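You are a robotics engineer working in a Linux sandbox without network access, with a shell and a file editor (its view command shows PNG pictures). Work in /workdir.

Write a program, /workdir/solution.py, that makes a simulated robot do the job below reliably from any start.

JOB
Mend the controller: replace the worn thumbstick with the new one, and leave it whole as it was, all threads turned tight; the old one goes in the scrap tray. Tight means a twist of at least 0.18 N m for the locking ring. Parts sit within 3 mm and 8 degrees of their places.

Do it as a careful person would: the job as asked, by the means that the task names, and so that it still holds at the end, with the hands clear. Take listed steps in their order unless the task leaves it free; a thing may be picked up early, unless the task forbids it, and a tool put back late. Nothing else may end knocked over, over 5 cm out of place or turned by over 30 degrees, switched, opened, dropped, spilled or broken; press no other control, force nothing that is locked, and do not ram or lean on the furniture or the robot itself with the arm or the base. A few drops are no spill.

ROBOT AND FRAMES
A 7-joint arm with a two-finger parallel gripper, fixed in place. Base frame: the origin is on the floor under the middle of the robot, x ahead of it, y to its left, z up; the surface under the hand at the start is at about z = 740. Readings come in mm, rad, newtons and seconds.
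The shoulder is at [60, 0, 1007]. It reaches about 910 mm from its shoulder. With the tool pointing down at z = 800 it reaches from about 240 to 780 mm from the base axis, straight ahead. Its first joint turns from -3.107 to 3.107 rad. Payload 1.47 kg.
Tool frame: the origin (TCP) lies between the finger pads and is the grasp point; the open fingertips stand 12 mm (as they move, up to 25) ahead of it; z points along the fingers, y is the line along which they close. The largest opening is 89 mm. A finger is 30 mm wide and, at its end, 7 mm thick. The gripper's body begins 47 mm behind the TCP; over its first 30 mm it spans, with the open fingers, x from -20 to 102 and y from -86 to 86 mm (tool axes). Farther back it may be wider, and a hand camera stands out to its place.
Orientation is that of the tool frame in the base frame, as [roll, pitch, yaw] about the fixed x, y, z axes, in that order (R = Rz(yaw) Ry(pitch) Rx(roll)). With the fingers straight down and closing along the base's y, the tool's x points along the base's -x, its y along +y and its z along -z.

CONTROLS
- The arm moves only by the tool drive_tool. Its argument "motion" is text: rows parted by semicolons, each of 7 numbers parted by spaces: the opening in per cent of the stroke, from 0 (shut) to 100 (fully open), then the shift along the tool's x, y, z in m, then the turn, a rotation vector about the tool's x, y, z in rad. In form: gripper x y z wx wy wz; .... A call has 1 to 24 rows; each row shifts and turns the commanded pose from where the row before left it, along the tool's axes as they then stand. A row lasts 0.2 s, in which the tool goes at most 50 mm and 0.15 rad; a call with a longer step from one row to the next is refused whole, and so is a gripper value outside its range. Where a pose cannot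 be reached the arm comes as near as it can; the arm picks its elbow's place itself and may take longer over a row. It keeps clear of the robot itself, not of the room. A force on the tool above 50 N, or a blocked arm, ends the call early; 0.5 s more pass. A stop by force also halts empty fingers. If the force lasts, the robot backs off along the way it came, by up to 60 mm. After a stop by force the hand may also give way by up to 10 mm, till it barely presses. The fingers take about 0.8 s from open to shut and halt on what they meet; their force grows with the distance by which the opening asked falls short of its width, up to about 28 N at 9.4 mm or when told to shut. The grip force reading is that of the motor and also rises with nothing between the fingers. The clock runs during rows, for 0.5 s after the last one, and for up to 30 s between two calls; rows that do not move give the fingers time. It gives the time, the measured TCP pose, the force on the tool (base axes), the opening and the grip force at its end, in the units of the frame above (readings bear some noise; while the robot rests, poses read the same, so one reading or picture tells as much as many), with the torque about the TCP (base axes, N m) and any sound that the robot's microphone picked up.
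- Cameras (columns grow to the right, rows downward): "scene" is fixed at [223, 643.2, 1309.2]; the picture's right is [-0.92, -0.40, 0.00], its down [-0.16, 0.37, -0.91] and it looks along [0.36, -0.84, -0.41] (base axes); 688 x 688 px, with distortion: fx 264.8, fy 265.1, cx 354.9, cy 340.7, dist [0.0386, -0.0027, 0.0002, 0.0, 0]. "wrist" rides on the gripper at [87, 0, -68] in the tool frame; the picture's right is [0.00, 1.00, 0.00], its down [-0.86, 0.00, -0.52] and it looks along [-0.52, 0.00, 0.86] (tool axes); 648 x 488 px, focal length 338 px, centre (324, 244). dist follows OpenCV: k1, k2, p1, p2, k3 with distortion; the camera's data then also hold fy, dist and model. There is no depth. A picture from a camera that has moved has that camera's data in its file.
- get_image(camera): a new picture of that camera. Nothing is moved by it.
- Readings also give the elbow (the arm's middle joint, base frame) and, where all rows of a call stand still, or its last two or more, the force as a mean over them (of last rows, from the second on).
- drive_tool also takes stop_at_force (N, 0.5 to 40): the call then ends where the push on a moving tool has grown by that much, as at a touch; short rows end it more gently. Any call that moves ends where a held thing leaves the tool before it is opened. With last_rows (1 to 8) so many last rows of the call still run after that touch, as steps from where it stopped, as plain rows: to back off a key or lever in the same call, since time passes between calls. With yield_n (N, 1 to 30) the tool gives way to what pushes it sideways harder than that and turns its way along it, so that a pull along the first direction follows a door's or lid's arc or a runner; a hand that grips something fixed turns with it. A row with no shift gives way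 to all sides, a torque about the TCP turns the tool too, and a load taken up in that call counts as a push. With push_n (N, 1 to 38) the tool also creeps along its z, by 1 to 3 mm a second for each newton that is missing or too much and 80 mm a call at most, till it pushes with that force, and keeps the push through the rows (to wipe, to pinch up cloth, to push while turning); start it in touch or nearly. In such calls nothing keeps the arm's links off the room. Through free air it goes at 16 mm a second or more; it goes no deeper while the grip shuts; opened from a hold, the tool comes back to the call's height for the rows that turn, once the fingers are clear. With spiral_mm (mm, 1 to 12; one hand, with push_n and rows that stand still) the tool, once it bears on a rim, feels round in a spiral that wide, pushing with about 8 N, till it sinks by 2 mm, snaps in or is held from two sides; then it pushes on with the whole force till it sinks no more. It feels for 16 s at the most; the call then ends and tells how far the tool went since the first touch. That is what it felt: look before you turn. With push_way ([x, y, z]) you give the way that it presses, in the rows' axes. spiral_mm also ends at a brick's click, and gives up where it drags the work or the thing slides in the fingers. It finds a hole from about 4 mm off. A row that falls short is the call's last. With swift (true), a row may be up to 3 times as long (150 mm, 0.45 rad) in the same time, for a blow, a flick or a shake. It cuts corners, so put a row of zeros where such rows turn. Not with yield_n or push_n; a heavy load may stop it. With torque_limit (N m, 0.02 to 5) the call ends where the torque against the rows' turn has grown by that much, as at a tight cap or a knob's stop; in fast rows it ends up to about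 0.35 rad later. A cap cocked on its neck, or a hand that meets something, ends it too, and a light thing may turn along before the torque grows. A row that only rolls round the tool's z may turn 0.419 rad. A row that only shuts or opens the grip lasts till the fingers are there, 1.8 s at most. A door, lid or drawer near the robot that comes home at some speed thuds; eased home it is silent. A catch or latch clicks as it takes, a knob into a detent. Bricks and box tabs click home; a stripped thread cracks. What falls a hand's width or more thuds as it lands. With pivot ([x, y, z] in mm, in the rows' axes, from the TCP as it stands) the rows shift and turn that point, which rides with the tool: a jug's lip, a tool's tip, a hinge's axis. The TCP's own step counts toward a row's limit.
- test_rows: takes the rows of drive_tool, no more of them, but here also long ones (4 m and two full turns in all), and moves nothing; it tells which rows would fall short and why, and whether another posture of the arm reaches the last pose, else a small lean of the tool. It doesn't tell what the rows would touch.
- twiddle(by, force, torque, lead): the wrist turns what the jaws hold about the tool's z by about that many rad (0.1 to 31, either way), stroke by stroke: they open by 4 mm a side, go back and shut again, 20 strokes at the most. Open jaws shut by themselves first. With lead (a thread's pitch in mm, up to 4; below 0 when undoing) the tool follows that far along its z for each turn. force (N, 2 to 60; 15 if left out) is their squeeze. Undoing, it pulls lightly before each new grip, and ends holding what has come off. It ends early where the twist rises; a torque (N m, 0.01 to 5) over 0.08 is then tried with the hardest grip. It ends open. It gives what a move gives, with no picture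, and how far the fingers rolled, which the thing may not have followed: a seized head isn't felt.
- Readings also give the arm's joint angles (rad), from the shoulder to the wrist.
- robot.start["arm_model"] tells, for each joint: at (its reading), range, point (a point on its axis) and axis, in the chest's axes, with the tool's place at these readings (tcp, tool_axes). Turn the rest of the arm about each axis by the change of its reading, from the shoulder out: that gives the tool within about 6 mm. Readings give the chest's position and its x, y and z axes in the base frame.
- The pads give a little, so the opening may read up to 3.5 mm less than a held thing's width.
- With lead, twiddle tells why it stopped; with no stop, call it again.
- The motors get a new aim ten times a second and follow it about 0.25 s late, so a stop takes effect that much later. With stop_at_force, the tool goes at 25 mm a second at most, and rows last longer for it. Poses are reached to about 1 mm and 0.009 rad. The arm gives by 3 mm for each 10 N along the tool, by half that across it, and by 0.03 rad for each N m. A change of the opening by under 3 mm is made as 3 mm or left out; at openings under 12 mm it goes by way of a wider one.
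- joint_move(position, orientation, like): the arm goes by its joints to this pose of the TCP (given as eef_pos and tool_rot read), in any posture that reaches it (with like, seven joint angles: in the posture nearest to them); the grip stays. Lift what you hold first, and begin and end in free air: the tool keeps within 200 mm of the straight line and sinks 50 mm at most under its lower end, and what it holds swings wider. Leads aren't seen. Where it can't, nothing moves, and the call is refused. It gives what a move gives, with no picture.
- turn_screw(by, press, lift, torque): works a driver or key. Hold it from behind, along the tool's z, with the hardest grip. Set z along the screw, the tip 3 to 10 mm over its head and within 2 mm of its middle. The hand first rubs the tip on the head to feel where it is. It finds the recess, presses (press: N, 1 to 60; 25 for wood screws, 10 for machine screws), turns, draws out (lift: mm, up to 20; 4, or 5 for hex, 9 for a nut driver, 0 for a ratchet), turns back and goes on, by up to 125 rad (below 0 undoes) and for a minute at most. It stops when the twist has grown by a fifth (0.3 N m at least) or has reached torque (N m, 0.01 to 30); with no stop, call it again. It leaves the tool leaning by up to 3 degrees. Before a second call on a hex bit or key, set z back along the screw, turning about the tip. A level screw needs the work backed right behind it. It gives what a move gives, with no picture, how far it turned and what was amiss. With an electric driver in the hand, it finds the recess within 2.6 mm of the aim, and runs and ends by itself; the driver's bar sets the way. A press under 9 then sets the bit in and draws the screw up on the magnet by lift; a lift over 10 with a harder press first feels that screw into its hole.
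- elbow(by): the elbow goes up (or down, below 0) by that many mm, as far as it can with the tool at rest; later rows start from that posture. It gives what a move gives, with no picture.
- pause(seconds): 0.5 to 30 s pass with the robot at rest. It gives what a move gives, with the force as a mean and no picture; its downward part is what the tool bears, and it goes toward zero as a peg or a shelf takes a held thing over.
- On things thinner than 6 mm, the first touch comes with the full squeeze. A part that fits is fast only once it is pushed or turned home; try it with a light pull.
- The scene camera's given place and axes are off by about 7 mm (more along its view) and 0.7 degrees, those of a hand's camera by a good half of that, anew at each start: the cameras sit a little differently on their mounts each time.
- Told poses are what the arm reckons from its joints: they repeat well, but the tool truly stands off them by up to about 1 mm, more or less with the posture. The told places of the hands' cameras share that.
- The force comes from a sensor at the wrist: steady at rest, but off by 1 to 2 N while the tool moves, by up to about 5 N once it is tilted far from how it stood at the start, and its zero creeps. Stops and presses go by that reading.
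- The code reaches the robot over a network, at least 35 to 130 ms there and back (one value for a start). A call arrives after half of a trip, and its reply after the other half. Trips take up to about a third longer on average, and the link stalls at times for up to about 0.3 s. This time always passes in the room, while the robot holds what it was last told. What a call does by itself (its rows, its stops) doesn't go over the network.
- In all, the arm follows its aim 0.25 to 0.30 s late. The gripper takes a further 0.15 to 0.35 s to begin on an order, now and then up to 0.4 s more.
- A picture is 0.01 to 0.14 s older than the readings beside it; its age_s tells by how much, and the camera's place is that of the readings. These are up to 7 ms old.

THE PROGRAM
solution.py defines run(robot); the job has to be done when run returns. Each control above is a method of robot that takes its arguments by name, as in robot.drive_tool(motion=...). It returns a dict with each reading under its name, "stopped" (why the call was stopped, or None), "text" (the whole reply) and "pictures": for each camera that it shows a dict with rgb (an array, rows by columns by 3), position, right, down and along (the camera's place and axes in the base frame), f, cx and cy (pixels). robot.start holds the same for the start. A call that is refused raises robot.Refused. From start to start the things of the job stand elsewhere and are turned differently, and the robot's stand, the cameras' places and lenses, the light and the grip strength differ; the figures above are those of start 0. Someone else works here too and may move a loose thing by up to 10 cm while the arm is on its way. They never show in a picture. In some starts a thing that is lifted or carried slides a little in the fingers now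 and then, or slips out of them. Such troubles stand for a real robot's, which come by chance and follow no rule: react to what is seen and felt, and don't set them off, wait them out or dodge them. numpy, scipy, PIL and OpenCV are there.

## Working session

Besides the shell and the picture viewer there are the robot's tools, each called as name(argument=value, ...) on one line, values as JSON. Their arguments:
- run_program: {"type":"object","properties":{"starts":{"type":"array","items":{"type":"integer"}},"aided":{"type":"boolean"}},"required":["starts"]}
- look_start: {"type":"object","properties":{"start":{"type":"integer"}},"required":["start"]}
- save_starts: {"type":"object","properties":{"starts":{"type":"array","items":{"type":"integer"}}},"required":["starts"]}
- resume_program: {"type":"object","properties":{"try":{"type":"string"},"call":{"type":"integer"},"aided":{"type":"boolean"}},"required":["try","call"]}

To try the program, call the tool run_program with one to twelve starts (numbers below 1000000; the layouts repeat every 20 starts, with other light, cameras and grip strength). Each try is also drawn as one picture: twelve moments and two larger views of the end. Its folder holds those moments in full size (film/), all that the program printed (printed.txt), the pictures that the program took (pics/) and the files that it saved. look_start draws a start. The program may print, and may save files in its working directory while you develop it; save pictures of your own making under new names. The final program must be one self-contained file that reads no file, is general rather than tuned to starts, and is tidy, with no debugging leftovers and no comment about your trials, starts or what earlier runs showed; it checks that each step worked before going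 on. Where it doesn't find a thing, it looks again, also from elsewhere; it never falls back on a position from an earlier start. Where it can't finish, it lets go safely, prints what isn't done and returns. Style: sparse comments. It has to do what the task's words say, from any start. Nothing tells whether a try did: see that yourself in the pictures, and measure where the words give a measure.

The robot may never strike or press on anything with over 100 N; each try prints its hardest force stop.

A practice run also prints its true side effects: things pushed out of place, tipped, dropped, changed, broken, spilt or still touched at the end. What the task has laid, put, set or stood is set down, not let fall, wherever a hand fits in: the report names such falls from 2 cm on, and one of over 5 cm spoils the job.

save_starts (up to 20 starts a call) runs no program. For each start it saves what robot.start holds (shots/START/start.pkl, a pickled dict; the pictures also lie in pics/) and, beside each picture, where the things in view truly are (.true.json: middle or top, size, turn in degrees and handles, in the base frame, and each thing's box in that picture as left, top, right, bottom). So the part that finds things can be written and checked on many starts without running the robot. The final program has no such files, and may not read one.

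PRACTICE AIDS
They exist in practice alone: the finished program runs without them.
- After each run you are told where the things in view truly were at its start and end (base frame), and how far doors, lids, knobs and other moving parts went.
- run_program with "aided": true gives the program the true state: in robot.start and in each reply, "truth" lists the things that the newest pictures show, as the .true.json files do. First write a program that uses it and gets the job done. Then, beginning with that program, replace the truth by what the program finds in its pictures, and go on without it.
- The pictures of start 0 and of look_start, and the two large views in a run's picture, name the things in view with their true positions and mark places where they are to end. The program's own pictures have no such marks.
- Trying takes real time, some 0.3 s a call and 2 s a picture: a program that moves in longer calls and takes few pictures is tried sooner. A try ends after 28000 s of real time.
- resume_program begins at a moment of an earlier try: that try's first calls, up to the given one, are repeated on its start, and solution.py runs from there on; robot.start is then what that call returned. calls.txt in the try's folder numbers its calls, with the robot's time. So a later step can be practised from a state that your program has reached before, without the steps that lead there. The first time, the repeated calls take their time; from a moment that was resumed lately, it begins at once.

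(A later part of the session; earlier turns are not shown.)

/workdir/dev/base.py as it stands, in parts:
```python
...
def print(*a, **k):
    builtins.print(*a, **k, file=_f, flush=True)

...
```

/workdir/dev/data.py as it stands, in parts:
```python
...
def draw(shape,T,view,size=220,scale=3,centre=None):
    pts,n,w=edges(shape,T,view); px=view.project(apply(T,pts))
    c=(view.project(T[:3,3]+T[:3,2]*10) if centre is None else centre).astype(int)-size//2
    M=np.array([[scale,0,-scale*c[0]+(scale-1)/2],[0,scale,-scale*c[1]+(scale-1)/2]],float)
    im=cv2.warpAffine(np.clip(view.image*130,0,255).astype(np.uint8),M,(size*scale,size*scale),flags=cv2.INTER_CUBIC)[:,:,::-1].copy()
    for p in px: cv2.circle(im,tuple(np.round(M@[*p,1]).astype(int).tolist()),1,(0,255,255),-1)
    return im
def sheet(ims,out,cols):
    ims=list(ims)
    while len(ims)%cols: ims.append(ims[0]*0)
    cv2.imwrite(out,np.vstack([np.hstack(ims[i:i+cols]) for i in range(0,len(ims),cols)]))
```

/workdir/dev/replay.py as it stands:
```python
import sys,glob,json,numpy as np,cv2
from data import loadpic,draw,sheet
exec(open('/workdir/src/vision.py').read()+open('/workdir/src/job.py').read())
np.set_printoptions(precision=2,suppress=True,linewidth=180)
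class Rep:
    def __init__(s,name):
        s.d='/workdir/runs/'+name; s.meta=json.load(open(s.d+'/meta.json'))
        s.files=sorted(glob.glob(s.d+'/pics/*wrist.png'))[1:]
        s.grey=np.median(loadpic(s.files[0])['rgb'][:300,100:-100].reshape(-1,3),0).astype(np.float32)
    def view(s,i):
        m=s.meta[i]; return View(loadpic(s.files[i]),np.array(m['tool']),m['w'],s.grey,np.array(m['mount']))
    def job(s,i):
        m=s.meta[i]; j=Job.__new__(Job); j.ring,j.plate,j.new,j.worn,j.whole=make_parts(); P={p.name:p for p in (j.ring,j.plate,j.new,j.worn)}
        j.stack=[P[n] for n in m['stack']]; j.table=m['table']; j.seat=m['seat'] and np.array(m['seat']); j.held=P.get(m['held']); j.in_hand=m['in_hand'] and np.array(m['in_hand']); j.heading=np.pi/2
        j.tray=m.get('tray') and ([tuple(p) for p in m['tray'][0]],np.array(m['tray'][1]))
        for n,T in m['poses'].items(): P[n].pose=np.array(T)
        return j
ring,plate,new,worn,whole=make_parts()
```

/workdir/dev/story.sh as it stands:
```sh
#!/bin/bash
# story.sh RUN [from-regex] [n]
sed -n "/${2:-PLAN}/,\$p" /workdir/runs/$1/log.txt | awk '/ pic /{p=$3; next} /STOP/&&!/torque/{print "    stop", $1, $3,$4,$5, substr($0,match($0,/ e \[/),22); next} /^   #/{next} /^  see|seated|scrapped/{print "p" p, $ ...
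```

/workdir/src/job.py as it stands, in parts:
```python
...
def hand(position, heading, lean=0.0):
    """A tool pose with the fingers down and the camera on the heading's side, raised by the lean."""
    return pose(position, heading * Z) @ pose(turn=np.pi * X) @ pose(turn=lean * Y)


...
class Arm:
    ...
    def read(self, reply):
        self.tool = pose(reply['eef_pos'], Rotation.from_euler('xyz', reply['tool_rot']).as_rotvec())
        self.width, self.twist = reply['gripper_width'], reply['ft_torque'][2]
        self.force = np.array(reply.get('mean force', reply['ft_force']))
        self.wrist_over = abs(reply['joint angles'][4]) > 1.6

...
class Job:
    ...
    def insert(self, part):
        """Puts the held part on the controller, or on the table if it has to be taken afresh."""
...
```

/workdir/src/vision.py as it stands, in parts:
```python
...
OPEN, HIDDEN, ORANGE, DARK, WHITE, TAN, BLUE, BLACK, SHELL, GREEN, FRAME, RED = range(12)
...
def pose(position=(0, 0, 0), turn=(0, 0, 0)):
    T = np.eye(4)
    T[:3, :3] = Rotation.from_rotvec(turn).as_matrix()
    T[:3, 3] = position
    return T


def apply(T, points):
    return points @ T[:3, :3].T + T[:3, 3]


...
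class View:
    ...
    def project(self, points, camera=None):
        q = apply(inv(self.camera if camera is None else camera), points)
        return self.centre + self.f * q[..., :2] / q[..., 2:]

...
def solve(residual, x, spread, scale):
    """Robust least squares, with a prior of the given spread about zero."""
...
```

```bash
cd /workdir && grep -c PROVOKED runs/026_start*/log.txt | tr '\n' ' ' | sed 's/runs.026_//g; s/.log.txt//g'; echo; dev/story.sh 026_start11 'PICK new' 30 150; echo; tail -8 runs/026_start9/log.txt | cut -c1-220; grep -B3 -A1 '!! ' runs/026_start9/log.txt | grep -v confirm | tail -22 | cut -c1-220
```

```text
start0:3 start1:3 start10:4 start11:4 start2:4 start3:4 start4:2 start5:3 start6:4 start7:1 start8:4 start9:4 
PICK new stick
p16 see new stick True [1.0] ('[667.2 363.7 740.4] y57.7 t0.2', 'ERR [ 0.2 -0.3 -4. ] yaw -1.3 tilt 0.2/0')
p17 see new stick True [0.99] ('[666.6 361.8 740.9] y58.5 t0.1', 'ERR [-0.4 -2.2 -3.5] yaw -0.5 tilt 0.1/0')
 reach_down True [] 0.8
p18 see new stick True [0.93] ('[667.2 362.9 742.7] y58.4 t0.4', 'ERR [ 0.2 -1.2 -1.7] yaw -0.6 tilt 0.4/0')
 hold new stick [] (([ 1.9, -0.1, -3.2]), 'ERR [ 0.4 0.4 -0.1] yaw -0.6 tilt 0.4/1')
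INSERT new stick
PROVOKED [717.3 194.2 853.3]
!! insert new stick Dropped 
HUNT new stick
 confirm 0.67 [576.6 339.8 750.5] y150.4 t92.9 ERR [ 1.8 -0.5 0.8] yaw -19.6 tilt 92.9/94
 confirm 0.68 [576.6 339.8 750.4] y150.4 t92.9 ERR [ 1.8 -0.5 0.7] yaw -19.6 tilt 92.9/94
 confirm 0.64 [576.8 339.7 750.7] y148.1 t93.1 ERR [ 1.9 -0.6 0.9] yaw -21.9 tilt 93.1/94
 confirm 0.63 [576.7 339.8 750.6] y149.2 t93.0 ERR [ 1.8 -0.5 0.8] yaw -20.8 tilt 93.0/94
 confirm 0.61 [577.8 339.3 752. ] y143.6 t94.1 ERR [ 2.5 -0.9 2. ] yaw -26.4 tilt 94.1/94
 confirm 0.56 [578. 339.2 752.3] y144.1 t94.1 ERR [ 2.7 -1. 2.3] yaw -25.9 tilt 94.1/94
 hunt new stick [0.43, 0.37, 0.26, 0.38, 0.3, 0.33, 0.33, 0.39] ('[576.6 339.8 750.4] y150.4 t92.9', 'ERR [ 1.8 -0.5 0.7] yaw -19.6 tilt 92.9/94')
PICK new stick
p23 see new stick True [0.67, 0.8, 0.8, 0.8] ('[576. 341.2 748.8] y74.2 t94.3', 'ERR [ 1.2 0.9 -1.3] yaw -5.8 tilt 94.3/94')
 reach_down True [] 0.7
p24 see new stick True [0.66, 0.66, 0.66] ('[575.9 341.7 748.9] y78.1 t95.4', 'ERR [ 1.3 1.4 -1.4] yaw -1.9 tilt 95.4/94')
 hold new stick [] (([-0.8, -0.1, 5.3]), 'ERR [ 0.5 1.4 -1.4] yaw -0.9 tilt 95.4/93')
INSERT new stick
PARK new stick
p25 see_in_hand True [0.97] (([-0.5, -0. , 5.4]), ([57.1, -0.2]), 'ERR [ 1.4 0.6 -1.1] yaw -0.5 tilt 24.2/23')
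 stop #133 [534.7, 295.5, 786.2] e [ 0.4 0. 25. ] F 
p26 see new stick True [0.25, 0.96] ('[539.9 296.9 736.7] y92.8 t1.2', 'ERR [ 2.2 1. -3.7] yaw 0.8 tilt 1.2/0')
 = park True
 = insert False
PICK new stick

 = park False
   #261 t437 [351.7, 266.7, 785.8] [-3.135, -1.222, 0.738] e [-0.2  0.1  0. ] F [-1.15, -0.87, -0.06] T [0.07, -0.03, -0.03] w 84.0 q [ 1.9  1.5 -0.8  2.8  0.3 -1.7  1.3]  >> hardest press of base, trunk or arm so far: 5
   #262 t438 [351.5, 267.1, 852.3] [-3.135, -1.222, 0.74] e [-0.3  0.5 -0.1] F [-1.1, -1.1, 0.2] T [0.05, 0.0, 0.0] w 84.0 q [ 2.   1.4 -1.1  3.   0.1 -1.7  1.3]  >> hardest press of base, trunk or arm so far: 51 N >> st
   #263 t441 [352.0, 267.4, 852.1] [3.138, -0.003, 0.74] e [ 0.2  0.8 -0.3] F [0.2, 0.5, 0.3] T [-0.08, 0.04, 0.0] w 84.0 q [ 1.7  1.1 -1.6  2.  -2.  -1.4  2.1]  >> hardest press of base, trunk or arm so far: 51 N >> sto
   #264 t443 [377.2, 290.2, 1029.9] [-3.142, 0.0, 2.222] e [-0.2  0.2 -0.5] F [0.1, 0.3, -0.1] T [-0.05, 0.03, 0.0] w 84.0 q [ 1.5  0.7 -1.4  1.4 -2.4 -1.6  1.1]  >> hardest press of base, trunk or arm so far: 51 N >> st
   #265 t449 [377.4, 289.9, 1030.4] [-3.14, 0.0, 2.227] e [-0.  -0.1 -0. ] F [0.3, 0.5, -0.1] T [-0.06, 0.05, 0.0] w 84.0 q [ 0.8 -0.2 -0.   2.  -0.   1.3 -1.5]  >> hardest press of base, trunk or arm so far: 51 N >> sto
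   #266 t450 [392.3, 303.5, 1031.1] [-3.14, 0.0, 2.227] e [ 0.2 -0.1  0.7] F [0.1, 0.4, 0.2] T [-0.05, 0.03, 0.0] w 84.0 q [ 0.8 -0.1 -0.   2.  -0.   1.3 -1.5]  >> hardest press of base, trunk or arm so far: 51 N >> stop
cpu 46
!! scrap worn thumbstick Dropped 
HUNT worn thumbstick
--
   #191 t321 [517.5, 227.5, 852.4] [3.141, 0.003, 1.581] e [-0.4 -1.2  0. ] F [0.2, 0.4, -0.3] T [-0.06, 0.03, 0.01] w 56.2 q [ 0.5  0.3  0.   2.  -0.   0.8 -1.1] 
   #192 t324 [609.0, 87.4, 854.8] [3.14, 0.002, 1.581] e [-15.4  22.7   0.4] F [0.33, 0.2, 0.0] T [-0.05, 0.05, 0.01] w 64.2 q [ 0.3  0.4 -0.1  1.8  0.1  0.9 -1.5] 
PROVOKED [609.   87.4 854.8]
!! insert locking ring Dropped 
HUNT locking ring
--
   #223 t368 [517.9, 227.7, 851.4] [-3.141, 0.005, 1.587] e [-1.4 -0.2 -1. ] F [0.1, 0.3, -0.3] T [-0.05, 0.03, 0.0] w 56.2 q [ 0.2  0.3  0.3  2.  -0.1  0.8 -1. ] 
   #224 t370 [608.5, 87.7, 854.3] [3.142, 0.003, 1.58] e [-15.9  23.   -0.1] F [0.19, 0.23, 0.2] T [-0.06, 0.02, 0.01] w 64.2 q [-0.   0.4  0.2  1.8 -0.1  0.9 -1.3] 
PROVOKED [608.5  87.7 854.3]
!! insert locking ring Dropped 
HUNT locking ring
--
   #244 t402 [401.2, 312.5, 797.1] [-3.131, -1.224, 0.731] e [0.  0.2 0.4] F [-1.3, -0.9, -0.3] T [0.06, -0.05, -0.03] w 55.9 q [ 0.5  0.9  0.2  2.6 -0.  -1.6 -0.2] 
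   #245 t407 [400.7, 312.2, 774.6] [3.12, -1.231, 0.759] e [-0.4 -0.1 12.9] F [-1.2, -0.9, 0.1] T [0.03, -0.01, -0.01] w 55.9 q [ 0.5  1.   0.2  2.6 -0.  -1.6 -0.2] stop_at_force=7 STOP stopped in row 20: the arm was blo
   #246 t408 [403.3, 310.1, 776.4] [3.095, -1.234, 0.77] e [17.4 11.4  7.8] F [-1.1, -0.8, -0.2] T [0.06, -0.03, -0.02] w 55.9 q [ 0.5  1.   0.2  2.6 -0.  -1.6 -0.2] STOP stopped in row 1: the arm was blocked; the comman
!! turn_over Stuck the arm was stopped on its way
!! park locking ring Stuck the arm was stopped on its way
!! insert locking ring Stuck the arm was stopped on its way
WITHDRAW
```

```bash
cd /workdir && sed -n '/^TURN_OVER/,+16p' runs/026_start9/log.txt | head -18 | cut -c1-330 | sed 's/ T \[[^]]*\]//'; echo; grep -n -B12 -m1 'arm was stopped' runs/026_start5/log.txt | cut -c1-260| sed 's/ T \[[^]]*\]//'
```

```text
TURN_OVER
   #237 t388 [581.6, -1.2, 852.5] [3.14, 0.004, 1.581] e [-0.6  0.2  0.1] F [0.1, 0.2, 0.3] w 55.9 q [-0.2  0.3  0.2  2.  -0.1  0.8 -1.5] 
   #238 t391 [419.9, 329.7, 850.8] [3.134, 0.447, 0.738] e [-0.   0.2 -1.6] F [0.1, 0.7, 0.2] w 55.9 q [ 0.5  0.6  0.3  1.6 -0.1  1.4  0.1] 
   #239 t392 [420.3, 330.3, 793.0] [3.134, 0.445, 0.74] e [ 0.3  0.9 -1. ] F [0.1, 1.1, 0.4] w 55.9 q [ 0.5  0.7  0.3  1.6 -0.2  1.3  0.1] 
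   #240 t396 [419.9, 329.2, 774.3] [-3.14, 0.456, 0.744] e [-0.  -0.2 15.3] F [0.0, 0.8, 0.1] w 55.9 q [ 0.5  0.7  0.3  1.6 -0.2  1.3  0.1] stop_at_force=7 STOP stopped in row 16: touch
   #241 t397 [419.3, 328.7, 852.6] [-3.138, 0.456, 0.744] e [-0.6 -0.5  0.2] F [-0.2, 0.8, -0.2] w 55.9 q [ 0.5  0.6  0.3  1.6 -0.1  1.5  0.1] 
   #242 t399 [400.7, 311.8, 852.8] [-3.14, -0.005, 0.736] e [-0.5 -0.5  0.4] F [0.3, 0.5, 0.1] w 55.9 q [ 0.4  0.1  0.3  2.2 -0.1  0.8  0.1] 
   #243 t401 [400.8, 312.2, 853.2] [-3.131, -1.225, 0.73] e [-0.4 -0.1  0.8] F [-0.9, -0.9, -0.1] w 55.9 q [ 0.5  0.6  0.3  2.8  0.  -1.5 -0.2] 
   #244 t402 [401.2, 312.5, 797.1] [-3.131, -1.224, 0.731] e [0.  0.2 0.4] F [-1.3, -0.9, -0.3] w 55.9 q [ 0.5  0.9  0.2  2.6 -0.  -1.6 -0.2] 
   #245 t407 [400.7, 312.2, 774.6] [3.12, -1.231, 0.759] e [-0.4 -0.1 12.9] F [-1.2, -0.9, 0.1] w 55.9 q [ 0.5  1.   0.2  2.6 -0.  -1.6 -0.2] stop_at_force=7 STOP stopped in row 20: the arm was blocked (forearm on something outside); >> the forearm leant on something, up to 52 N >> hardest press of base, t
   #246 t408 [403.3, 310.1, 776.4] [3.095, -1.234, 0.77] e [17.4 11.4  7.8] F [-1.1, -0.8, -0.2] w 55.9 q [ 0.5  1.   0.2  2.6 -0.  -1.6 -0.2] STOP stopped in row 1: the arm was blocked; the commanded pose is now the m >> the forearm leant on something, up to 31 N >> hardest press of base, trunk or arm so 
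!! turn_over Stuck the arm was stopped on its way
!! park locking ring Stuck the arm was stopped on its way
!! insert locking ring Stuck the arm was stopped on its way
WITHDRAW
PARK locking ring
TURN_OVER

740-   #444 pic 109
741-   #445 t1247 [226.0, -304.6, 929.9] [3.138, 0.0, -0.535] e [ 0.   1.  -0.3] F [-0.6, 0.8, -0.7] w 88.8 q [-0.6 -0.4 -0.4  2.5 -0.2  1.  -0.4]  >> hardest press of base, trunk or arm so far: 56 N >> stops so far: 3
742-   #446 t1250 [225.9, -304.5, 929.8] [3.138, 0.002, 0.787] e [-0.1  1.1 -0.4] F [-0.5, 0.9, -1.0] w 88.8 q [-0.4 -0.5 -0.6  2.5 -0.3  1.  -1.6]  >> hardest press of base, trunk or arm so far: 56 N >> stops so far: 3
743-   #447 pic 110
744-   #448 t1256 [460.8, -360.5, 1030.1] [-3.142, 0.005, 0.754] e [-0.5  0.9 -0.1] F [-0.4, 0.5, -1.0] w 88.8 q [-0.2  0.2 -0.6  1.6  0.1  1.3 -1.6]  >> hardest press of base, trunk or arm so far: 56 N >> stops so far: 3
745-   #449 pic 111
746-   confirm 0.54 [ 431.5 -688.   786.1] y135.8 t89.9 ERR [  156.3 -1205.7    38.1] yaw -16.2 tilt 89.9/175
747-   #450 t1267 [545.2, -235.0, 1030.1] [3.14, 0.007, 1.023] e [-0.1  1.7 -0.1] F [-0.4, 0.1, -0.6] w 88.8 q [-0.1  0.2 -0.4  1.6  0.1  1.3 -1.5]  >> hardest press of base, trunk or arm so far: 56 N >> stops so far: 3
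748-   #451 pic 112
749-   confirm 0.53 [  96.9 -369.8  747.4] y-0.3 t89.9 ERR [-161.8 -887.3   -0.6] yaw 27.7 tilt 89.9/175
750-  hunt face plate  [0.0, 0.0, 0.0, 0.0, 0.95, 0.27, 0.41, 0.0] ('[ 431.5 -688.   786.1] y135.8 t89.9', 'ERR [  156.3 -1205.7    38.1] yaw -16.2 tilt 89.9/175')
751-   #452 t1271 [445.3, -541.8, 902.0] [3.141, -0.372, -0.546] e [ 38.2 118.9  49.9] F [-1.2, 2.2, -0.4] w 58.8 q [-0.5  0.6 -0.7  1.6  0.7  0.8 -0.9] STOP stopped in row 16: the force on the tool passed its limit at 50 N (the >> hard
752:!! pick face plate Stuck the arm was stopped on its way
```

```bash
cd /workdir && dev/story.sh 026_start11 'PICK new' 200 140 | grep -v confirm | sed -n '24,52p'; grep -A9 -m1 '#131 ' runs/026_start11/log.txt | cut -c1-260 | sed 's/ T \[[^]]*\]//'
```

```text
PICK new stick
p27 see new stick True [0.99] ('[538. 294.3 738.2] y91.9 t0.1', 'ERR [ 0. -1.7 -2.2] yaw -0.1 tilt 0.1/0')
 reach_down True [] 0.2
p28 see new stick True [0.97] ('[538.1 295.2 739.5] y92.1 t0.0', 'ERR [ 0.1 -0.8 -0.9] yaw 0.1 tilt 0.0/0')
 hold new stick [] (([ 1.7, 0. , -1.6]), 'ERR [ 0.2 0. -0.1] yaw 0.1 tilt 0.0/1')
INSERT new stick
PROVOKED [632. 229.8 853.6]
!! insert new stick Dropped 
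HUNT new stick
 hunt new stick [0.8, 0.41, 0.43, 0.29, 0.34, 0.79, 0.78, 0.46] ('[508.4 293.7 752.4] y-168.2 t94.1', 'ERR [2.6 0.3 2.4] yaw -33.2 tilt 94.1
PICK new stick
p32 see new stick True [0.8, 0.8, 0.8] ('[506.2 294.3 748.5] y141.9 t93.7', 'ERR [ 0.5 1. -1.4] yaw 6.9 tilt 93.7/94')
 reach_down True [] 0.4
p33 see new stick True [0.69, 0.69, 0.69] ('[506. 294.4 748.5] y133.0 t94.8', 'ERR [ 0.4 1.2 -1.7] yaw -2.0 tilt 94.8/94')
 hold new stick [] (([-0.3, 0. , 5.3]), 'ERR [-0.8 1. -1.7] yaw -2.0 tilt 94.8/94')
INSERT new stick
PARK new stick
p34 see_in_hand True [0.96] (([-0.4, 0.1, 5.3]), ([57.1, 0.1]), 'ERR [ 1.7 0.9 -1.7] yaw -0.5 tilt 25.1/24')
 stop #169 [534.4, 295.9, 789.7] e [-0. 0.3 28.7] F 
p35 see new stick False [0.0] ('[541.6 300.3 759.7] y31.5 t24.9', 'ERR [58.8 15.6 24. ] yaw 3.5 tilt 24.9/94')
 = park False
 = insert False
PICK new stick
p36 see new stick False [0.0] ('[541.6 300.3 759.7] y31.5 t24.9', 'ERR [58.8 15.6 24. ] yaw 3.5 tilt 24.9/94')
HUNT new stick
 hunt new stick [0.76, 0.95, 0.57, 0.43, 0.4, 0.26, 0.95, 0.7] ('[502.3 295. 752. ] y-9.1 t93.8', 'ERR [1.4 0.3 2.1] yaw -37.1 tilt 93.8/94'
p39 see new stick True [0.82, 0.81, 0.81] ('[502.3 295. 748.9] y11.4 t94.3', 'ERR [ 1.4 0.3 -1.3] yaw -16.6 tilt 94.3/94')
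 reach_down True [] 0.4
p40 see new stick True [0.54, 0.52] ('[502.5 295.3 748.9] y14.3 t94.6', 'ERR [ 1.6 0.6 -1.3] yaw -13.7 tilt 94.6/94')
   #131 pic 25
  see_in_hand True [0.97] (array([-0.5, -0. ,  5.4]), array([57.1, -0.2]), 'ERR [ 1.4  0.6 -1.1] yaw -0.5 tilt 24.2/23')
   #132 t241 [534.3, 295.0, 795.9] [-3.14, -1.218, 0.552] e [ 0.  -0.5 -0.3] F [-0.5, 0.5, 0.1] w 18.0 q [ 0.3  0.9  0.2  2.4  0.  -1.3 -0.2] 
   #133 t246 [534.7, 295.5, 786.2] [3.14, -1.225, 0.555] e [ 0.4  0.  25. ] F [-0.9, -0.1, -0.5] w 18.0 q [ 0.3  0.9  0.2  2.4 -0.  -1.3 -0.2] stop_at_force=3.0 STOP stopped in row 21: the arm was blocked (forearm on something outside); 
   #134 t247 [534.6, 295.6, 786.2] [3.14, -1.225, 0.555] e [-0.1  0.1  0. ] F [-0.66, 0.05, -0.34] w 32.0 q [ 0.3  0.9  0.2  2.4 -0.  -1.3 -0.2]  >> hardest press of base, trunk or arm so far: 52 N >> stops so far: 1
   #135 t249 [494.3, 270.4, 803.5] [-3.141, -1.224, 0.555] e [-0.4 -0.4  0.4] F [-0.3, 0.6, -0.1] w 32.0 q [ 0.3  0.8  0.2  2.5 -0.  -1.4 -0.2]  >> hardest press of base, trunk or arm so far: 52 N >> stops so far: 1
   #136 pic 26
  see new thumbstick True [0.25, 0.96] ('[539.9 296.9 736.7] y92.8 t1.2', 'ERR [ 2.2  1.  -3.7] yaw 0.8 tilt 1.2/0')
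 = park True
 = insert False
```

```bash
cd /workdir && grep -l 'leant on' runs/0*/log.txt | tr '\n' ' '; cat > dev/kin.py <<'E'
import pickle,numpy as np,sys
from scipy.spatial.transform import Rotation as R
exec(open('/workdir/src/vision.py').read()+open('/workdir/src/job.py').read())
np.set_printoptions(precision=2,suppress=True,linewidth=180)
m=pickle.load(open('/workdir/shots/0/start.pkl','rb'))['arm_model']
def chain_(q):
    A=np.eye(4); A[2,3]=1007; pts=[];axes=[]
    for i in range(7):
        p=np.array(m['point'][i]); a=np.array(m['axis'][i]); pts.append(apply(A,p)); axes.append(A[:3,:3]@a)
        B=np.eye(4); B[:3,:3]=R.from_rotvec(a*(q[i]-m['at'][i])).as_matrix(); B[:3,3]=p-B[:3,:3]@p; A=A@B
    T=np.eye(4); T[:3,:3]=np.array(m['tool_axes']).T; T[:3,3]=m['tcp']
    return A@T,np.array(pts),np.array(axes)
def ik(q,G):
    for _ in range(30):
        T,p,a=chain_(q); e=np.r_[(G[:3,3]-T[:3,3])/300,R.from_matrix(G[:3,:3]@T[:3,:3].T).as_rotvec()]
        J=np.vstack([np.cross(a,T[:3,3]-p).T/300,a.T]); q=q+J.T@np.linalg.solve(J@J.T+1e-3*np.eye(6),e)
    return q
if __name__=='__main__':
  for r in (380,480,580):
    for off in (0,0.5,0.8,1.1,1.4,1.7):
        q=np.array([0,0.3,0,1.8,0,1.2,-off]); P=[60+r,0,852]
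        for l in np.linspace(0,1.22,12): q=ik(q,hand(P,off,l))
        for z in np.linspace(852,768,6): q=ik(q,hand([60+r,0,z],off,1.22))
        T,p,a=chain_(q); q1=q.copy()
        for z in np.linspace(768,852,6): q=ik(q,hand([60+r,0,z],off,1.22))
        for l in np.linspace(1.22,0,12): q=ik(q,hand(P,off,l))
        print(r,off,q1,'wrist',p[5].round(),'elbow z',p[3][2].round(),'back',q[[2,4]])
E
python3 dev/kin.py
```

```text
runs/026_start11/log.txt runs/026_start2/log.txt runs/026_start5/log.txt runs/026_start8/log.txt runs/026_start9/log.txt 380 0 [-0.    1.1   0.    2.74 -0.   -1.93 -0.  ] wrist [182.   0. 781.] elbow z 1093.0 back [-0. -0.]
380 0.5 [ 0.66  0.6  -0.94  2.86  2.39  1.61 -2.85] wrist [248. -80. 921.] elbow z 1232.0 back [-1.7   2.18]
380 0.8 [ 0.15  0.5  -0.67  2.66  1.87  1.49 -2.98] wrist [ 288. -139.  923.] elbow z 1244.0 back [-0.06 -0.01]
380 1.1 [-0.12  0.53 -0.45  2.46  1.5   1.45 -2.95] wrist [ 334. -177.  923.] elbow z 1236.0 back [-0.05 -0.01]
380 1.4 [-0.26  0.6  -0.31  2.25  1.21  1.49 -2.9 ] wrist [ 387. -200.  922.] elbow z 1220.0 back [-0.05 -0.01]
380 1.7 [-0.31  0.7  -0.2   2.03  0.95  1.57 -2.86] wrist [ 446. -208.  921.] elbow z 1199.0 back [-0.06 -0.01]
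480 0 [ 0.01  0.97 -0.    2.53  0.   -1.58  0.  ] wrist [282.  -0. 781.] elbow z 1129.0 back [-0.  0.]
480 0.5 [-0.33  0.45  0.03  2.52  2.29  1.1  -3.02] wrist [355. -90. 924.] elbow z 1248.0 back [ 0.06 -0.01]
480 0.8 [-0.43  0.52  0.03  2.38  1.84  1.13 -2.89] wrist [ 383. -135.  922.] elbow z 1235.0 back [ 0.03 -0.01]
480 1.1 [-0.5   0.62  0.06  2.18  1.45  1.2  -2.77] wrist [ 421. -172.  919.] elbow z 1216.0 back [ 0.01 -0.  ]
480 1.4 [-0.53  0.74  0.09  1.95  1.13  1.33 -2.67] wrist [ 471. -200.  916.] elbow z 1189.0 back [-0.01  0.  ]
480 1.7 [-0.5   0.88  0.1   1.67  0.87  1.52 -2.61] wrist [ 529. -213.  914.] elbow z 1154.0 back [-0.02  0.01]
580 0 [ 0.    0.97 -0.    2.25  0.   -1.3   0.  ] wrist [382.  -0. 781.] elbow z 1129.0 back [ 0. -0.]
580 0.5 [-0.92  0.81  0.74  2.13  2.23  0.61 -3.2 ] wrist [ 462. -103.  924.] elbow z 1182.0 back [-0.  0.]
580 0.8 [-0.82  0.79  0.58  2.04  1.67  0.74 -2.79] wrist [ 477. -130.  920.] elbow z 1182.0 back [ 0.04 -0.02]
580 1.1 [-0.73  0.85  0.44  1.85  1.25  0.96 -2.55] wrist [ 507. -168.  912.] elbow z 1164.0 back [ 0.02 -0.01]
580 1.4 [-0.65  0.98  0.36  1.56  0.95  1.23 -2.41] wrist [ 554. -201.  906.] elbow z 1129.0 back [-0.  0.]
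580 1.7 [-0.55  1.18  0.31  1.15  0.73  1.56 -2.33] wrist [ 613. -219.  902.] elbow z 1071.0 back [-0.01  0.01]
```

```bash
cd /workdir && dev/story.sh 026_start5 'PLAN\|PROVOKED' 400 150 | grep -n 'PROVOKED\|hunt\|TURN\|HUNT' | cut -c1-170; dev/story.sh 026_start5 'PROVOKED' 400 140 | grep -v confirm | awk '/PROVOKED/{n++} n==3' | head -32
```

```text
1:PROVOKED [664.5 136.1 852.3]
3:HUNT ring
7: hunt ring [0.38, 0.8, 0.96, 0.52, 0.97, 0.32, 0.58, 0.95] ('[656.6 60.6 754.9] y6.1 t179.7', 'ERR [ 0.6 -0.3 2.7] yaw 0.0 tilt 179.7/180')
14:TURN_OVER
21:HUNT ring
25: hunt ring [0.98, 0.67, 0.59, 0.48, 0.45, 0.47] ('[461.9 304. 754.3] y-5.2 t178.0', 'ERR [ 1.1 -1.1 2.1] yaw 0.0 tilt 178.0/180')
31:TURN_OVER
79:PROVOKED [676.8 114.4 853.8]
81:HUNT plate
87: hunt plate [0.0, 0.6, 0.91, 0.58, 0.6, 0.72, 0.13, 0.4] ('[692.8 74.7 759.4] y55.1 t171.9', 'ERR [ 0.9 -0.2 2.5] yaw 28.1 tilt 171.9/175')
95:TURN_OVER
103:HUNT plate
119: hunt plate [0.0, 0.0, 0.0, 0.0, 0.9, 0.0, 0.57, 0.76] ('[540.4 235.1 765.5] y25.1 t167.6', 'ERR [-2.4 8.4 8.7] yaw 2.1 tilt 167.6/175')
121:HUNT plate
132: hunt plate [0.0, 0.0, 0.0, 0.0, 0.94, 0.69, 0.26, 0.5] ('[541.9 224. 759.5] y-51.6 t159.8', 'ERR [-0.6 0.7 3. ] yaw 15.4 tilt 159.8/175')
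140:TURN_OVER
152:HUNT plate
164: hunt plate [0.0, 0.0, 0.0, 0.0, 0.76, 0.51, 0.73, 0.96] ('[455.1 302.8 759.2] y0.9 t175.8', 'ERR [ 0.7 -0.7 2.2] yaw -19.1 tilt 175.8/175')
177:TURN_OVER
194:TURN_OVER
195:PROVOKED [406.7 431.6 823.2]
199:HUNT plate
206: hunt plate [0.0, 0.0, 0.0, 0.74, 0.97, 0.89, 0.0, 0.0] ('[602.1 169.3 753.8] y-91.0 t45.2', 'ERR [ 335. -351. 12.1] yaw 27.0 tilt 45.2/175')
209:HUNT plate
240: hunt plate [0.0, 0.42, 0.27, 0.54, 0.4, 0.0, 0.0, 0.0] ('[ 922.5 -194.2 764.3] y-155.7 t106.7', 'ERR [ 662.5 -703.2 13.7] yaw -37.7 tilt 106.7/175')
242:HUNT plate
249: hunt plate [0.0, 0.37, 0.47, 0.92, 0.73, 0.0, 0.4, 0.0] ('[599.9 171.1 784.9] y-91.1 t106.2', 'ERR [ 332.6 -334.2 34.4] yaw 26.9 tilt 106.2/175')
251:HUNT plate
274: hunt plate [0.0, 0.0, 0.71, 0.47, 0.48, 0.44, 0.0, 0.0] ('[593.1 167.5 775. ] y-69.7 t101.3', 'ERR [ 326. -337.7 25.2] yaw -41.7 tilt 101.3/175')
276:HUNT plate
285: hunt plate [0.0, 0.0, 0.0, 0.0, 0.56, 0.5, 0.44, 0.46] ('[599.1 164.3 759.4] y-113.9 t100.5', 'ERR [ 332.2 -340.9 9.7] yaw 4.1 tilt 100.5/175')
287:HUNT plate
300: hunt plate [0.0, 0.0, 0.0, 0.0, 0.0, 0.44, 0.0, 0.57] ('[ 939. -185.8 752.3] y-131.6 t28.1', 'ERR [ 669.2 -703. 12.2] yaw -13.6 tilt 28.1/175')
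302:HUNT plate
304: hunt plate [0.92, 0.0, 0.0, 0.93, 0.0, 0.0, 0.0, 0.0] ('[ 226. -305.6 753.9] y-32.5 t87.9', 'ERR [ -35.4 -826.6 6.2] yaw -4.5 tilt 87.9/175')
306:HUNT plate
309: hunt plate [0.0, 0.0, 0.0, 0.0, 0.95, 0.27, 0.41, 0.0] ('[ 431.5 -688. 786.1] y135.8 t89.9', 'ERR [ 156.3 -1205.7 38.1] yaw -16.2 tilt 89.9/175')
PROVOKED [406.7 431.6 823.2]
!! turn_over Dropped 
!! park plate Dropped 
!! insert plate Dropped 
HUNT plate
 hunt plate [0.0, 0.0, 0.0, 0.74, 0.97, 0.89, 0.0, 0.0] ('[602.1 169.3 753.8] y-91.0 t45.2', 'ERR [ 335. -351. 12.1] yaw 27.0 tilt 45.2/175'
PICK plate
p70 see plate False [0.0, 0.24] ('[602.1 169.3 753.8] y-91.0 t45.2', 'ERR [ 335. -351. 12.1] yaw 27.0 tilt 45.2/175')
HUNT plate
 hunt plate [0.0, 0.42, 0.27, 0.54, 0.4, 0.0, 0.0, 0.0] ('[ 922.5 -194.2 764.3] y-155.7 t106.7', 'ERR [ 662.5 -703.2 13.7] yaw -37.7 tilt 10
p76 see plate False [0.0, 0.0, 0.12] ('[ 922.5 -194.2 764.3] y-155.7 t106.7', 'ERR [ 662.5 -703.2 13.7] yaw -37.7 tilt 106.7/175')
HUNT plate
 hunt plate [0.0, 0.37, 0.47, 0.92, 0.73, 0.0, 0.4, 0.0] ('[599.9 171.1 784.9] y-91.1 t106.2', 'ERR [ 332.6 -334.2 34.4] yaw 26.9 tilt 106.2
p84 see plate False [0.33] ('[599.9 171.1 784.9] y-91.1 t106.2', 'ERR [ 332.6 -334.2 34.4] yaw 26.9 tilt 106.2/175')
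HUNT plate
 hunt plate [0.0, 0.0, 0.71, 0.47, 0.48, 0.44, 0.0, 0.0] ('[593.1 167.5 775. ] y-69.7 t101.3', 'ERR [ 326. -337.7 25.2] yaw -41.7 tilt 101.3
p90 see plate False [0.21] ('[593.1 167.5 775. ] y-69.7 t101.3', 'ERR [ 326. -337.7 25.2] yaw -41.7 tilt 101.3/175')
HUNT plate
 hunt plate [0.0, 0.0, 0.0, 0.0, 0.56, 0.5, 0.44, 0.46] ('[599.1 164.3 759.4] y-113.9 t100.5', 'ERR [ 332.2 -340.9 9.7] yaw 4.1 tilt 100.5/1
p95 see plate False [0.19, 0.0, 0.14] ('[599.1 164.3 759.4] y-113.9 t100.5', 'ERR [ 332.2 -340.9 9.7] yaw 4.1 tilt 100.5/175')
HUNT plate
 hunt plate [0.0, 0.0, 0.0, 0.0, 0.0, 0.44, 0.0, 0.57] ('[ 939. -185.8 752.3] y-131.6 t28.1', 'ERR [ 669.2 -703. 12.2] yaw -13.6 tilt 28.1/1
p100 see plate False [0.0, 0.0] ('[ 939. -185.8 752.3] y-131.6 t28.1', 'ERR [ 669.2 -703. 12.2] yaw -13.6 tilt 28.1/175')
HUNT plate
 hunt plate [0.92, 0.0, 0.0, 0.93, 0.0, 0.0, 0.0, 0.0] ('[ 226. -305.6 753.9] y-32.5 t87.9', 'ERR [ -35.4 -826.6 6.2] yaw -4.5 tilt 87.9/175
p107 see plate False [0.2, 0.29] ('[ 226. -305.6 753.9] y-32.5 t87.9', 'ERR [ -35.4 -826.6 6.2] yaw -4.5 tilt 87.9/175')
HUNT plate
 hunt plate [0.0, 0.0, 0.0, 0.0, 0.95, 0.27, 0.41, 0.0] ('[ 431.5 -688. 786.1] y135.8 t89.9', 'ERR [ 156.3 -1205.7 38.1] yaw -16.2 tilt 89.9
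 stop #452 [445.3, -541.8, 902.0] e [ 38.2 118.9 49.9]
!! pick plate Stuck the arm was stopped on its way
WITHDRAW
cpu 575
```

```bash
cd /workdir && export OMP_NUM_THREADS=1 OPENBLAS_NUM_THREADS=1 && dev/story.sh 026_start5 'PROVOKED' 400 140 | awk '/PROVOKED/{n++} n==2' | grep 'see\|hold' | cut -c1-130 | head -14; python3 - <<'E'
import sys,time; sys.path.insert(0,'dev')
from replay import *
r=Rep('026_start5'); ims=[]
for i in range(40,68):
    m=r.meta[i]; t=[t for t in m['truth'] if t['name']=='face plate' and 'centre' in t]
    if t and t[0]['tilt']>60 and np.linalg.norm(np.array(m['tool'])[:3,3]-t[0]['centre'])<95:
        v=r.view(i); c=v.project(np.array(t[0]['centre'],float)); ims.append(draw([(DARK,0,1,(0,0,1),None)],pose(t[0]['centre']),v,170,2,c))
print(len(ims)); sheet(ims[:8],'tmp/a.png',4)
E
```

```text
p34 see plate True [0.8, 0.36, 0.8] ('[691.7 74.4 759. ] y54.0 t174.7', 'ERR [ 0.1 -0.1 2. ] yaw 27.0 tilt 174.7/175')
p35 see plate True [0.59, 0.6] ('[692.3 73.4 756.7] y-0.5 t173.1', 'ERR [ 0.5 -1.3 -0.2] yaw -27.5 tilt 173.1/175')
 hold plate [] (([-0.6, -0.3, 5. ]), 'ERR [-1.1 0.7 -1.2] yaw -23.5 tilt 173.1/174')
p36 see plate False [0.0] ('[440.8 367.7 740.2] y0.0 t0.0', 'ERR [-29.2 -23.3 1.2] yaw -23.0 tilt 0.0/176')
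p37 see plate False [0.0] ('[440.8 367.7 740.2] y0.0 t0.0', 'ERR [-41.2 3.7 1.2] yaw -23.0 tilt 0.0/176')
p42 see plate False [0.39, 0.43] ('[540.4 235.1 765.5] y25.1 t167.6', 'ERR [-2.4 8.4 8.7] yaw 2.1 tilt 167.6/175')
p45 see plate True [0.4, 0.77] ('[540.6 225.7 759.4] y5.3 t177.6', 'ERR [-0.5 0. 2.4] yaw -17.7 tilt 177.6/175')
p46 see plate True [0.78, 0.79] ('[540.8 226.3 759.9] y5.3 t177.1', 'ERR [-0.4 0.7 2.9] yaw -17.7 tilt 177.1/175')
p47 see plate False [0.38, 0.33, 0.33] ('[540.8 226.3 759.9] y5.3 t177.1', 'ERR [-0.4 0.7 2.9] yaw -17.7 tilt 177.1/175')
 hold plate [] (([-0.3, -0. , 0.8]), 'ERR [-0.5 0.7 1.9] yaw -17.7 tilt 177.1/175')
p48 see plate True [0.47, 0.5] ('[450. 379.4 761.1] y-0.6 t178.4', 'ERR [-3.9 -5.3 4.1] yaw 6.4 tilt 178.4/176')
p49 see plate True [0.27, 0.8] ('[451. 354.4 759.3] y-4.8 t177.4', 'ERR [0.1 0.8 2.3] yaw 2.2 tilt 177.4/176')
p50 see plate True [0.88, 0.89] ('[449.5 341.6 759.7] y4.4 t177.2', 'ERR [0.6 1.1 2.7] yaw 11.4 tilt 177.2/176')
p51 see plate False [0.4, 0.41, 0.41] ('[449.5 341.6 759.7] y4.4 t177.2', 'ERR [ 2.6 22.1 2.7] yaw 11.4 tilt 177.2/176')
18
```

View /workdir/tmp/a.png

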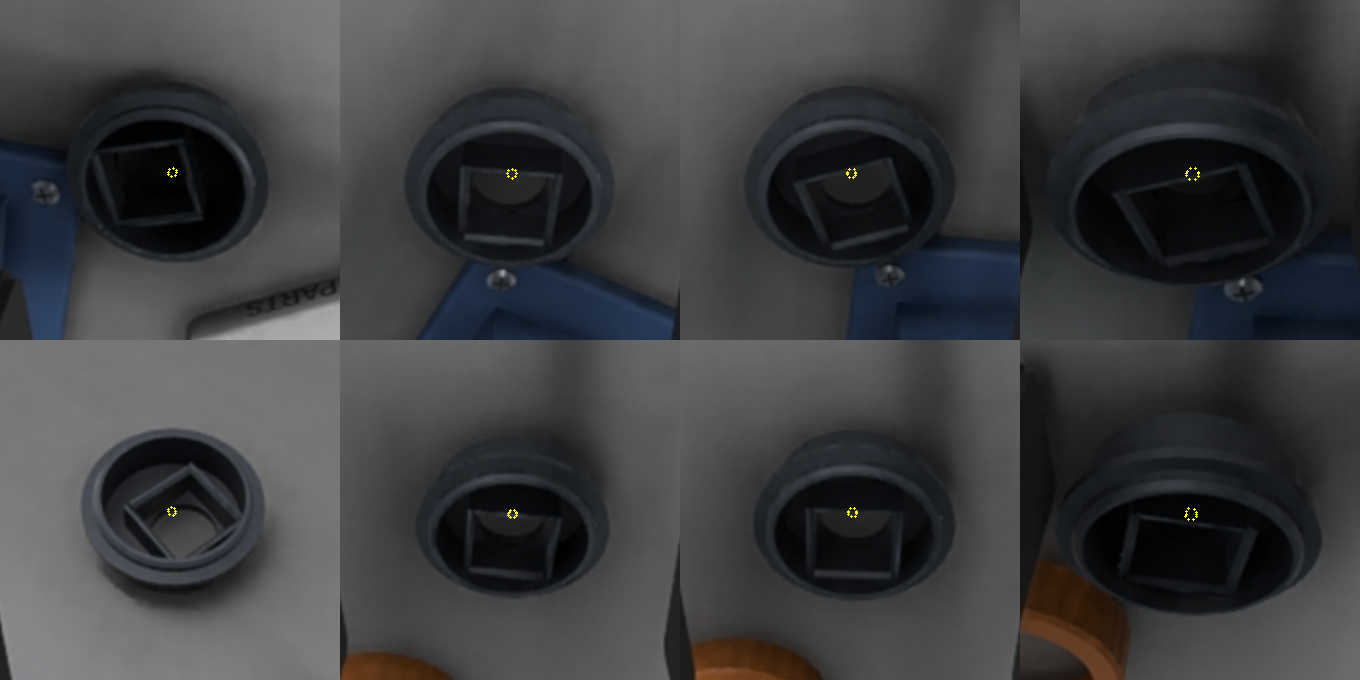

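```bash
cd /workdir && cat > dev/hunts.py <<'E'
import re,glob,sys,numpy as np,collections
true=collections.defaultdict(list); false=collections.defaultdict(list)
for f in sorted(glob.glob('/workdir/runs/%s_start*/log.txt'%sys.argv[1])):
    name=None
    for l in open(f):
        if l.startswith('HUNT'): name=l.split()[1]; t=[0]; fl=[0]; n=0
        elif name and ' pic ' in l: n+=1
        elif name and l.startswith('   confirm') and 'ERR' in l:
            q=float(l.split()[1]); e=np.linalg.norm([float(x) for x in l.split('ERR [')[1].split(']')[0].split()])
            (t if e<7 else fl).append(q)
        elif name and (l.startswith('  hunt') or l.startswith('!! hunt')):
            true[name].append('%.2f/%.2f(%d)'%(max(t),max(fl),n)); name=None
for k,v in true.items(): print(k,*v)
E
python3 dev/hunts.py 026
```

```text
worn 0.71/0.48(3) 0.92/0.00(4) 0.79/0.00(3) 1.00/0.34(2) 0.89/0.00(2) 0.00/0.73(3) 0.73/0.00(3) 0.91/0.00(2)
new 0.87/0.00(2) 0.98/0.00(2) 0.68/0.00(4) 0.77/0.43(3) 0.93/0.48(2) 0.88/0.00(2) 0.77/0.00(2) 0.83/0.00(2) 0.94/0.00(2) 0.93/0.00(2) 1.00/0.37(2) 0.71/0.47(3) 0.77/0.48(3) 0.76/0.38(3) 0.73/0.48(3) 0.91/0.00(2) 0.92/0.00(2) 0.92/0.00(2) 0.92/0.43(2) 0.90/0.00(2) 0.85/0.52(2) 0.86/0.50(2) 0.86/0.00(2) 0.88/0.47(3)
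face 1.00/0.43(2) 0.76/0.00(2) 1.00/1.00(2) 1.00/0.99(2) 1.00/1.00(2) 0.79/0.75(3) 0.89/0.42(2) 0.48/0.70(4) 0.80/0.49(2) 0.85/0.63(3) 0.00/0.76(5) 0.00/0.58(5) 0.00/0.53(7) 0.00/0.51(5) 0.00/0.57(4) 0.00/0.58(4) 0.00/0.52(6) 0.00/0.54(5) 1.00/0.43(2) 1.00/0.32(2) 1.00/0.00(2) 1.00/1.00(2)
locking 0.97/0.00(2) 0.96/0.00(2) 0.99/0.00(2) 0.00/0.91(4) 0.95/0.00(2) 0.95/0.00(2) 0.96/0.00(2) 0.96/0.00(2) 0.88/0.00(2) 0.92/0.00(2)
```

```bash
cd /workdir && grep -H 'confirm \(1.00\|0.9\|0.8\|0.7\)' runs/026_start*/log.txt | python3 -c "
import sys,numpy as np
for l in sys.stdin:
    if 'ERR' in l and np.linalg.norm([float(x) for x in l.split('ERR [')[1].split(']')[0].split()])>7: print(' '.join(l.replace('runs/026_','').replace('/log.txt','').split())[:120])
" | awk '!s[$1 $3]++' | head -24
```

```text
start10: confirm 1.00 [439.4 91.4 747.9] y-18.9 t170.6 ERR [ 1. -1. -10.] yaw -25.9 tilt 170.6/0
start3: confirm 0.99 [510.4 302.9 749.1] y142.3 t163.0 ERR [ 0.8 -1.3 -8.5] yaw -40.7 tilt 163.0/0
start3: confirm 1.00 [492.6 294.8 749.3] y-21.3 t171.6 ERR [ 0.8 -0.5 -8.6] yaw -25.3 tilt 171.6/0
start4: confirm 0.73 [549. -18.1 737.4] y7.1 t92.4 ERR [ -6.4 2. -12.2] yaw 43.1 tilt 92.4/94
start4: confirm 0.72 [549. -18.1 737.4] y6.0 t92.3 ERR [ -6.4 2. -12.2] yaw 42.0 tilt 92.3/94
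start4: confirm 0.71 [549. -18.1 737.5] y7.3 t92.5 ERR [ -6.4 2. -12.2] yaw 43.3 tilt 92.5/94
start4: confirm 0.75 [475.3 58.6 733.9] y-12.6 t9.6 ERR [-4.2 2.3 -6.3] yaw -1.6 tilt 9.6/0
start4: confirm 0.91 [674.5 67.3 735.7] y4.8 t6.7 ERR [-1.5 -0.5 -8.1] yaw 0.0 tilt 6.7/8
start4: confirm 0.88 [675.3 65.5 735.2] y12.6 t8.1 ERR [-0.6 -2.3 -8.6] yaw 0.0 tilt 8.1/8
start4: confirm 0.89 [675.3 65.4 735.2] y-76.9 t8.0 ERR [-0.6 -2.4 -8.7] yaw 0.0 tilt 8.0/8
start5: confirm 0.70 [540.4 235.1 765.5] y25.1 t167.6 ERR [-2.4 8.4 8.7] yaw 2.1 tilt 167.6/175
start5: confirm 0.76 [602.1 169.3 753.8] y-91.0 t45.2 ERR [ 335. -351. 12.1] yaw 27.0 tilt 45.2/175
start5: confirm 0.72 [590.7 184.3 769.6] y-71.9 t48.6 ERR [ 323.7 -336.5 27.5] yaw -43.9 tilt 48.6/175
start5: confirm 0.75 [593.6 180.3 765.4] y-78.2 t47.3 ERR [ 326.5 -340.3 23.5] yaw 39.8 tilt 47.3/175
start9: confirm 1.00 [438.7 151.5 745.9] y97.8 t175.5 ERR [ 0.1 -0.1 -12.1] yaw 13.8 tilt 175.5/0
```

```bash
cd /workdir && python3 - <<'E'
import json,glob
n=0
for s in range(20):
    for f in glob.glob(f'shots/{s}/**/*.true.json',recursive=True)+glob.glob(f'runs/02[16]_start{s}/meta.json'):
        d=json.load(open(f))
        L=[t for m in d for t in (m.get('truth') or [])] if 'meta' in f else (d if isinstance(d,list) else d.get('things',[]))
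        t=[t for t in L if t.get('name')=='leaflet' and 'centre' in t]; r=[t for t in L if t.get('name')=='locking ring' and 'centre' in t]
        if t and r: print(s,r[0]['centre'][:2],t[0]['centre'],t[0]['size'],t[0]['yaw'],t[0]['tilt'],t[0].get('foot_top_z')); break
E
grep -h 'calibrate' runs/026_start*/log.txt | cut -c1-170
```

```text
0 [625.0, 150.0] [859.0, 93.0, 873.0] [420.0, 193.0, 265.0] -96.0 0 [740.0, 1005.0]
1 [675.0, 200.0] [903.0, 203.0, 873.0] [420.0, 193.0, 265.0] -94.0 0 [740.0, 1005.0]
2 [725.0, 200.0] [946.0, 143.0, 873.0] [420.0, 193.0, 265.0] -77.0 0 [740.0, 1005.0]
3 [625.0, 200.0] [815.0, 169.0, 873.0] [420.0, 193.0, 265.0] -92.0 0 [740.0, 1005.0]
4 [675.0, 150.0] [903.0, 73.0, 873.0] [420.0, 193.0, 265.0] -85.0 0 [740.0, 1005.0]
5 [675.0, 150.0] [864.0, 158.0, 873.0] [420.0, 193.0, 265.0] -91.0 0 [740.0, 1005.0]
6 [625.0, 200.0] [844.0, 252.0, 873.0] [420.0, 193.0, 265.0] -86.0 0 [740.0, 1005.0]
7 [725.0, 150.0] [890.0, 130.0, 873.0] [420.0, 193.0, 265.0] -88.0 0 [740.0, 1005.0]
8 [625.0, 200.0] [793.0, 269.0, 873.0] [420.0, 193.0, 265.0] -96.0 0 [740.0, 1005.0]
9 [625.0, 100.0] [796.0, 77.0, 873.0] [420.0, 193.0, 265.0] -93.0 0 [740.0, 1005.0]
10 [625.0, 100.0] [869.0, 58.0, 873.0] [420.0, 193.0, 265.0] -78.0 0 [740.0, 1005.0]
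11 [725.0, 200.0] [942.0, 210.0, 873.0] [420.0, 193.0, 265.0] -79.0 0 [740.0, 1005.0]
13 [675.0, 150.0] [893.0, 173.0, 873.0] [420.0, 193.0, 265.0] -106.0 0 [740.0, 1005.0]
14 [675.0, 200.0] [854.0, 250.0, 873.0] [420.0, 193.0, 265.0] -94.0 0 [740.0, 1005.0]
15 [625.0, 200.0] [800.0, 302.0, 873.0] [420.0, 193.0, 265.0] -90.0 0 [740.0, 1005.0]
16 [625.0, 200.0] [884.0, 245.0, 873.0] [420.0, 193.0, 265.0] -85.0 0 [740.0, 1005.0]
18 [625.0, 200.0] [846.0, 184.0, 873.0] [420.0, 193.0, 265.0] -93.0 0 [740.0, 1005.0]
19 [725.0, 200.0] [954.0, 243.0, 873.0] [420.0, 193.0, 265.0] -74.0 0 [740.0, 1005.0]
  calibrate  [0.98, 0.92, 0.98, 0.96] ('[624.8 149.6 770.4] y0.6 t0.0', array([ 4.96,  0.58, -3.08]), 'ERR [-0.2 -0.4  0.4] yaw 0.6 tilt 0.0/0')
  calibrate  [0.99, 0.94, 0.91, 0.96] ('[676.2 200.2 771.1] y0.1 t0.0', array([-1.46,  1.69, -9.06]), 'ERR [1.2 0.2 1.1] yaw 0.1 tilt 0.0/0')
  calibrate  [1.0, 0.95, 0.98, 0.97] ('[625.4  99.  770.3] y-0.5 t0.0', array([ 1.79,  0.34, -3.68]), 'ERR [ 0.4 -1.   0.3] yaw -0.5 tilt 0.0/0')
  calibrate  [0.99, 0.96, 0.99, 0.96] ('[725.7 200.2 770.3] y-0.3 t0.0', array([ 1.71, -3.77, -0.21]), 'ERR [0.7 0.2 0.3] yaw -0.3 tilt 0.0/0')
  calibrate  [0.99, 0.94, 0.96, 0.97] ('[725.4 200.2 769.9] y1.3 t0.0', array([-2.53, -3.4 , -8.92]), 'ERR [ 0.4  0.2 -0.1] yaw 1.3 tilt 0.0/0')
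  calibrate  [0.98, 0.95, 0.96, 0.96] ('[625.1 200.1 770.3] y-0.4 t0.0', array([-0.59, -3.06,  2.06]), 'ERR [0.1 0.1 0.3] yaw -0.4 tilt 0.0/0')
  calibrate  [0.99, 0.94, 0.94, 0.96] ('[675.4 150.4 769.8] y0.3 t0.0', array([ 0.84,  0.2 , -1.95]), 'ERR [ 0.4  0.4 -0.2] yaw 0.3 tilt 0.0/0')
  calibrate  [0.98, 0.96, 0.97, 0.98] ('[675.1 149.9 770.2] y0.0 t0.0', array([ 2.75, -0.88,  1.89]), 'ERR [ 0.1 -0.1  0.2] yaw 0.0 tilt 0.0/0')
  calibrate  [0.99, 0.94, 0.96, 0.97] ('[624.6 200.2 769.8] y0.7 t0.0', array([-2.37,  1.98, -1.78]), 'ERR [-0.4  0.2 -0.2] yaw 0.7 tilt 0.0/0')
  calibrate  [1.0, 0.94, 0.94, 0.96] ('[724.7 150.2 770.3] y-0.5 t0.0', array([-0.41, -1.14, -6.93]), 'ERR [-0.3  0.2  0.3] yaw -0.5 tilt 0.0/0')
  calibrate  [0.99, 0.96, 0.99, 0.98] ('[624.6 198.3 770.1] y0.6 t0.0', array([-2.71,  3.93, -2.97]), 'ERR [-0.4 -1.7  0.1] yaw 0.6 tilt 0.0/0')
  calibrate  [0.99, 0.92, 0.95, 0.98] ('[624.7 100.1 770.4] y0.5 t0.0', array([1.7 , 2.97, 3.16]), 'ERR [-0.3  0.1  0.4] yaw 0.5 tilt 0.0/0')
```

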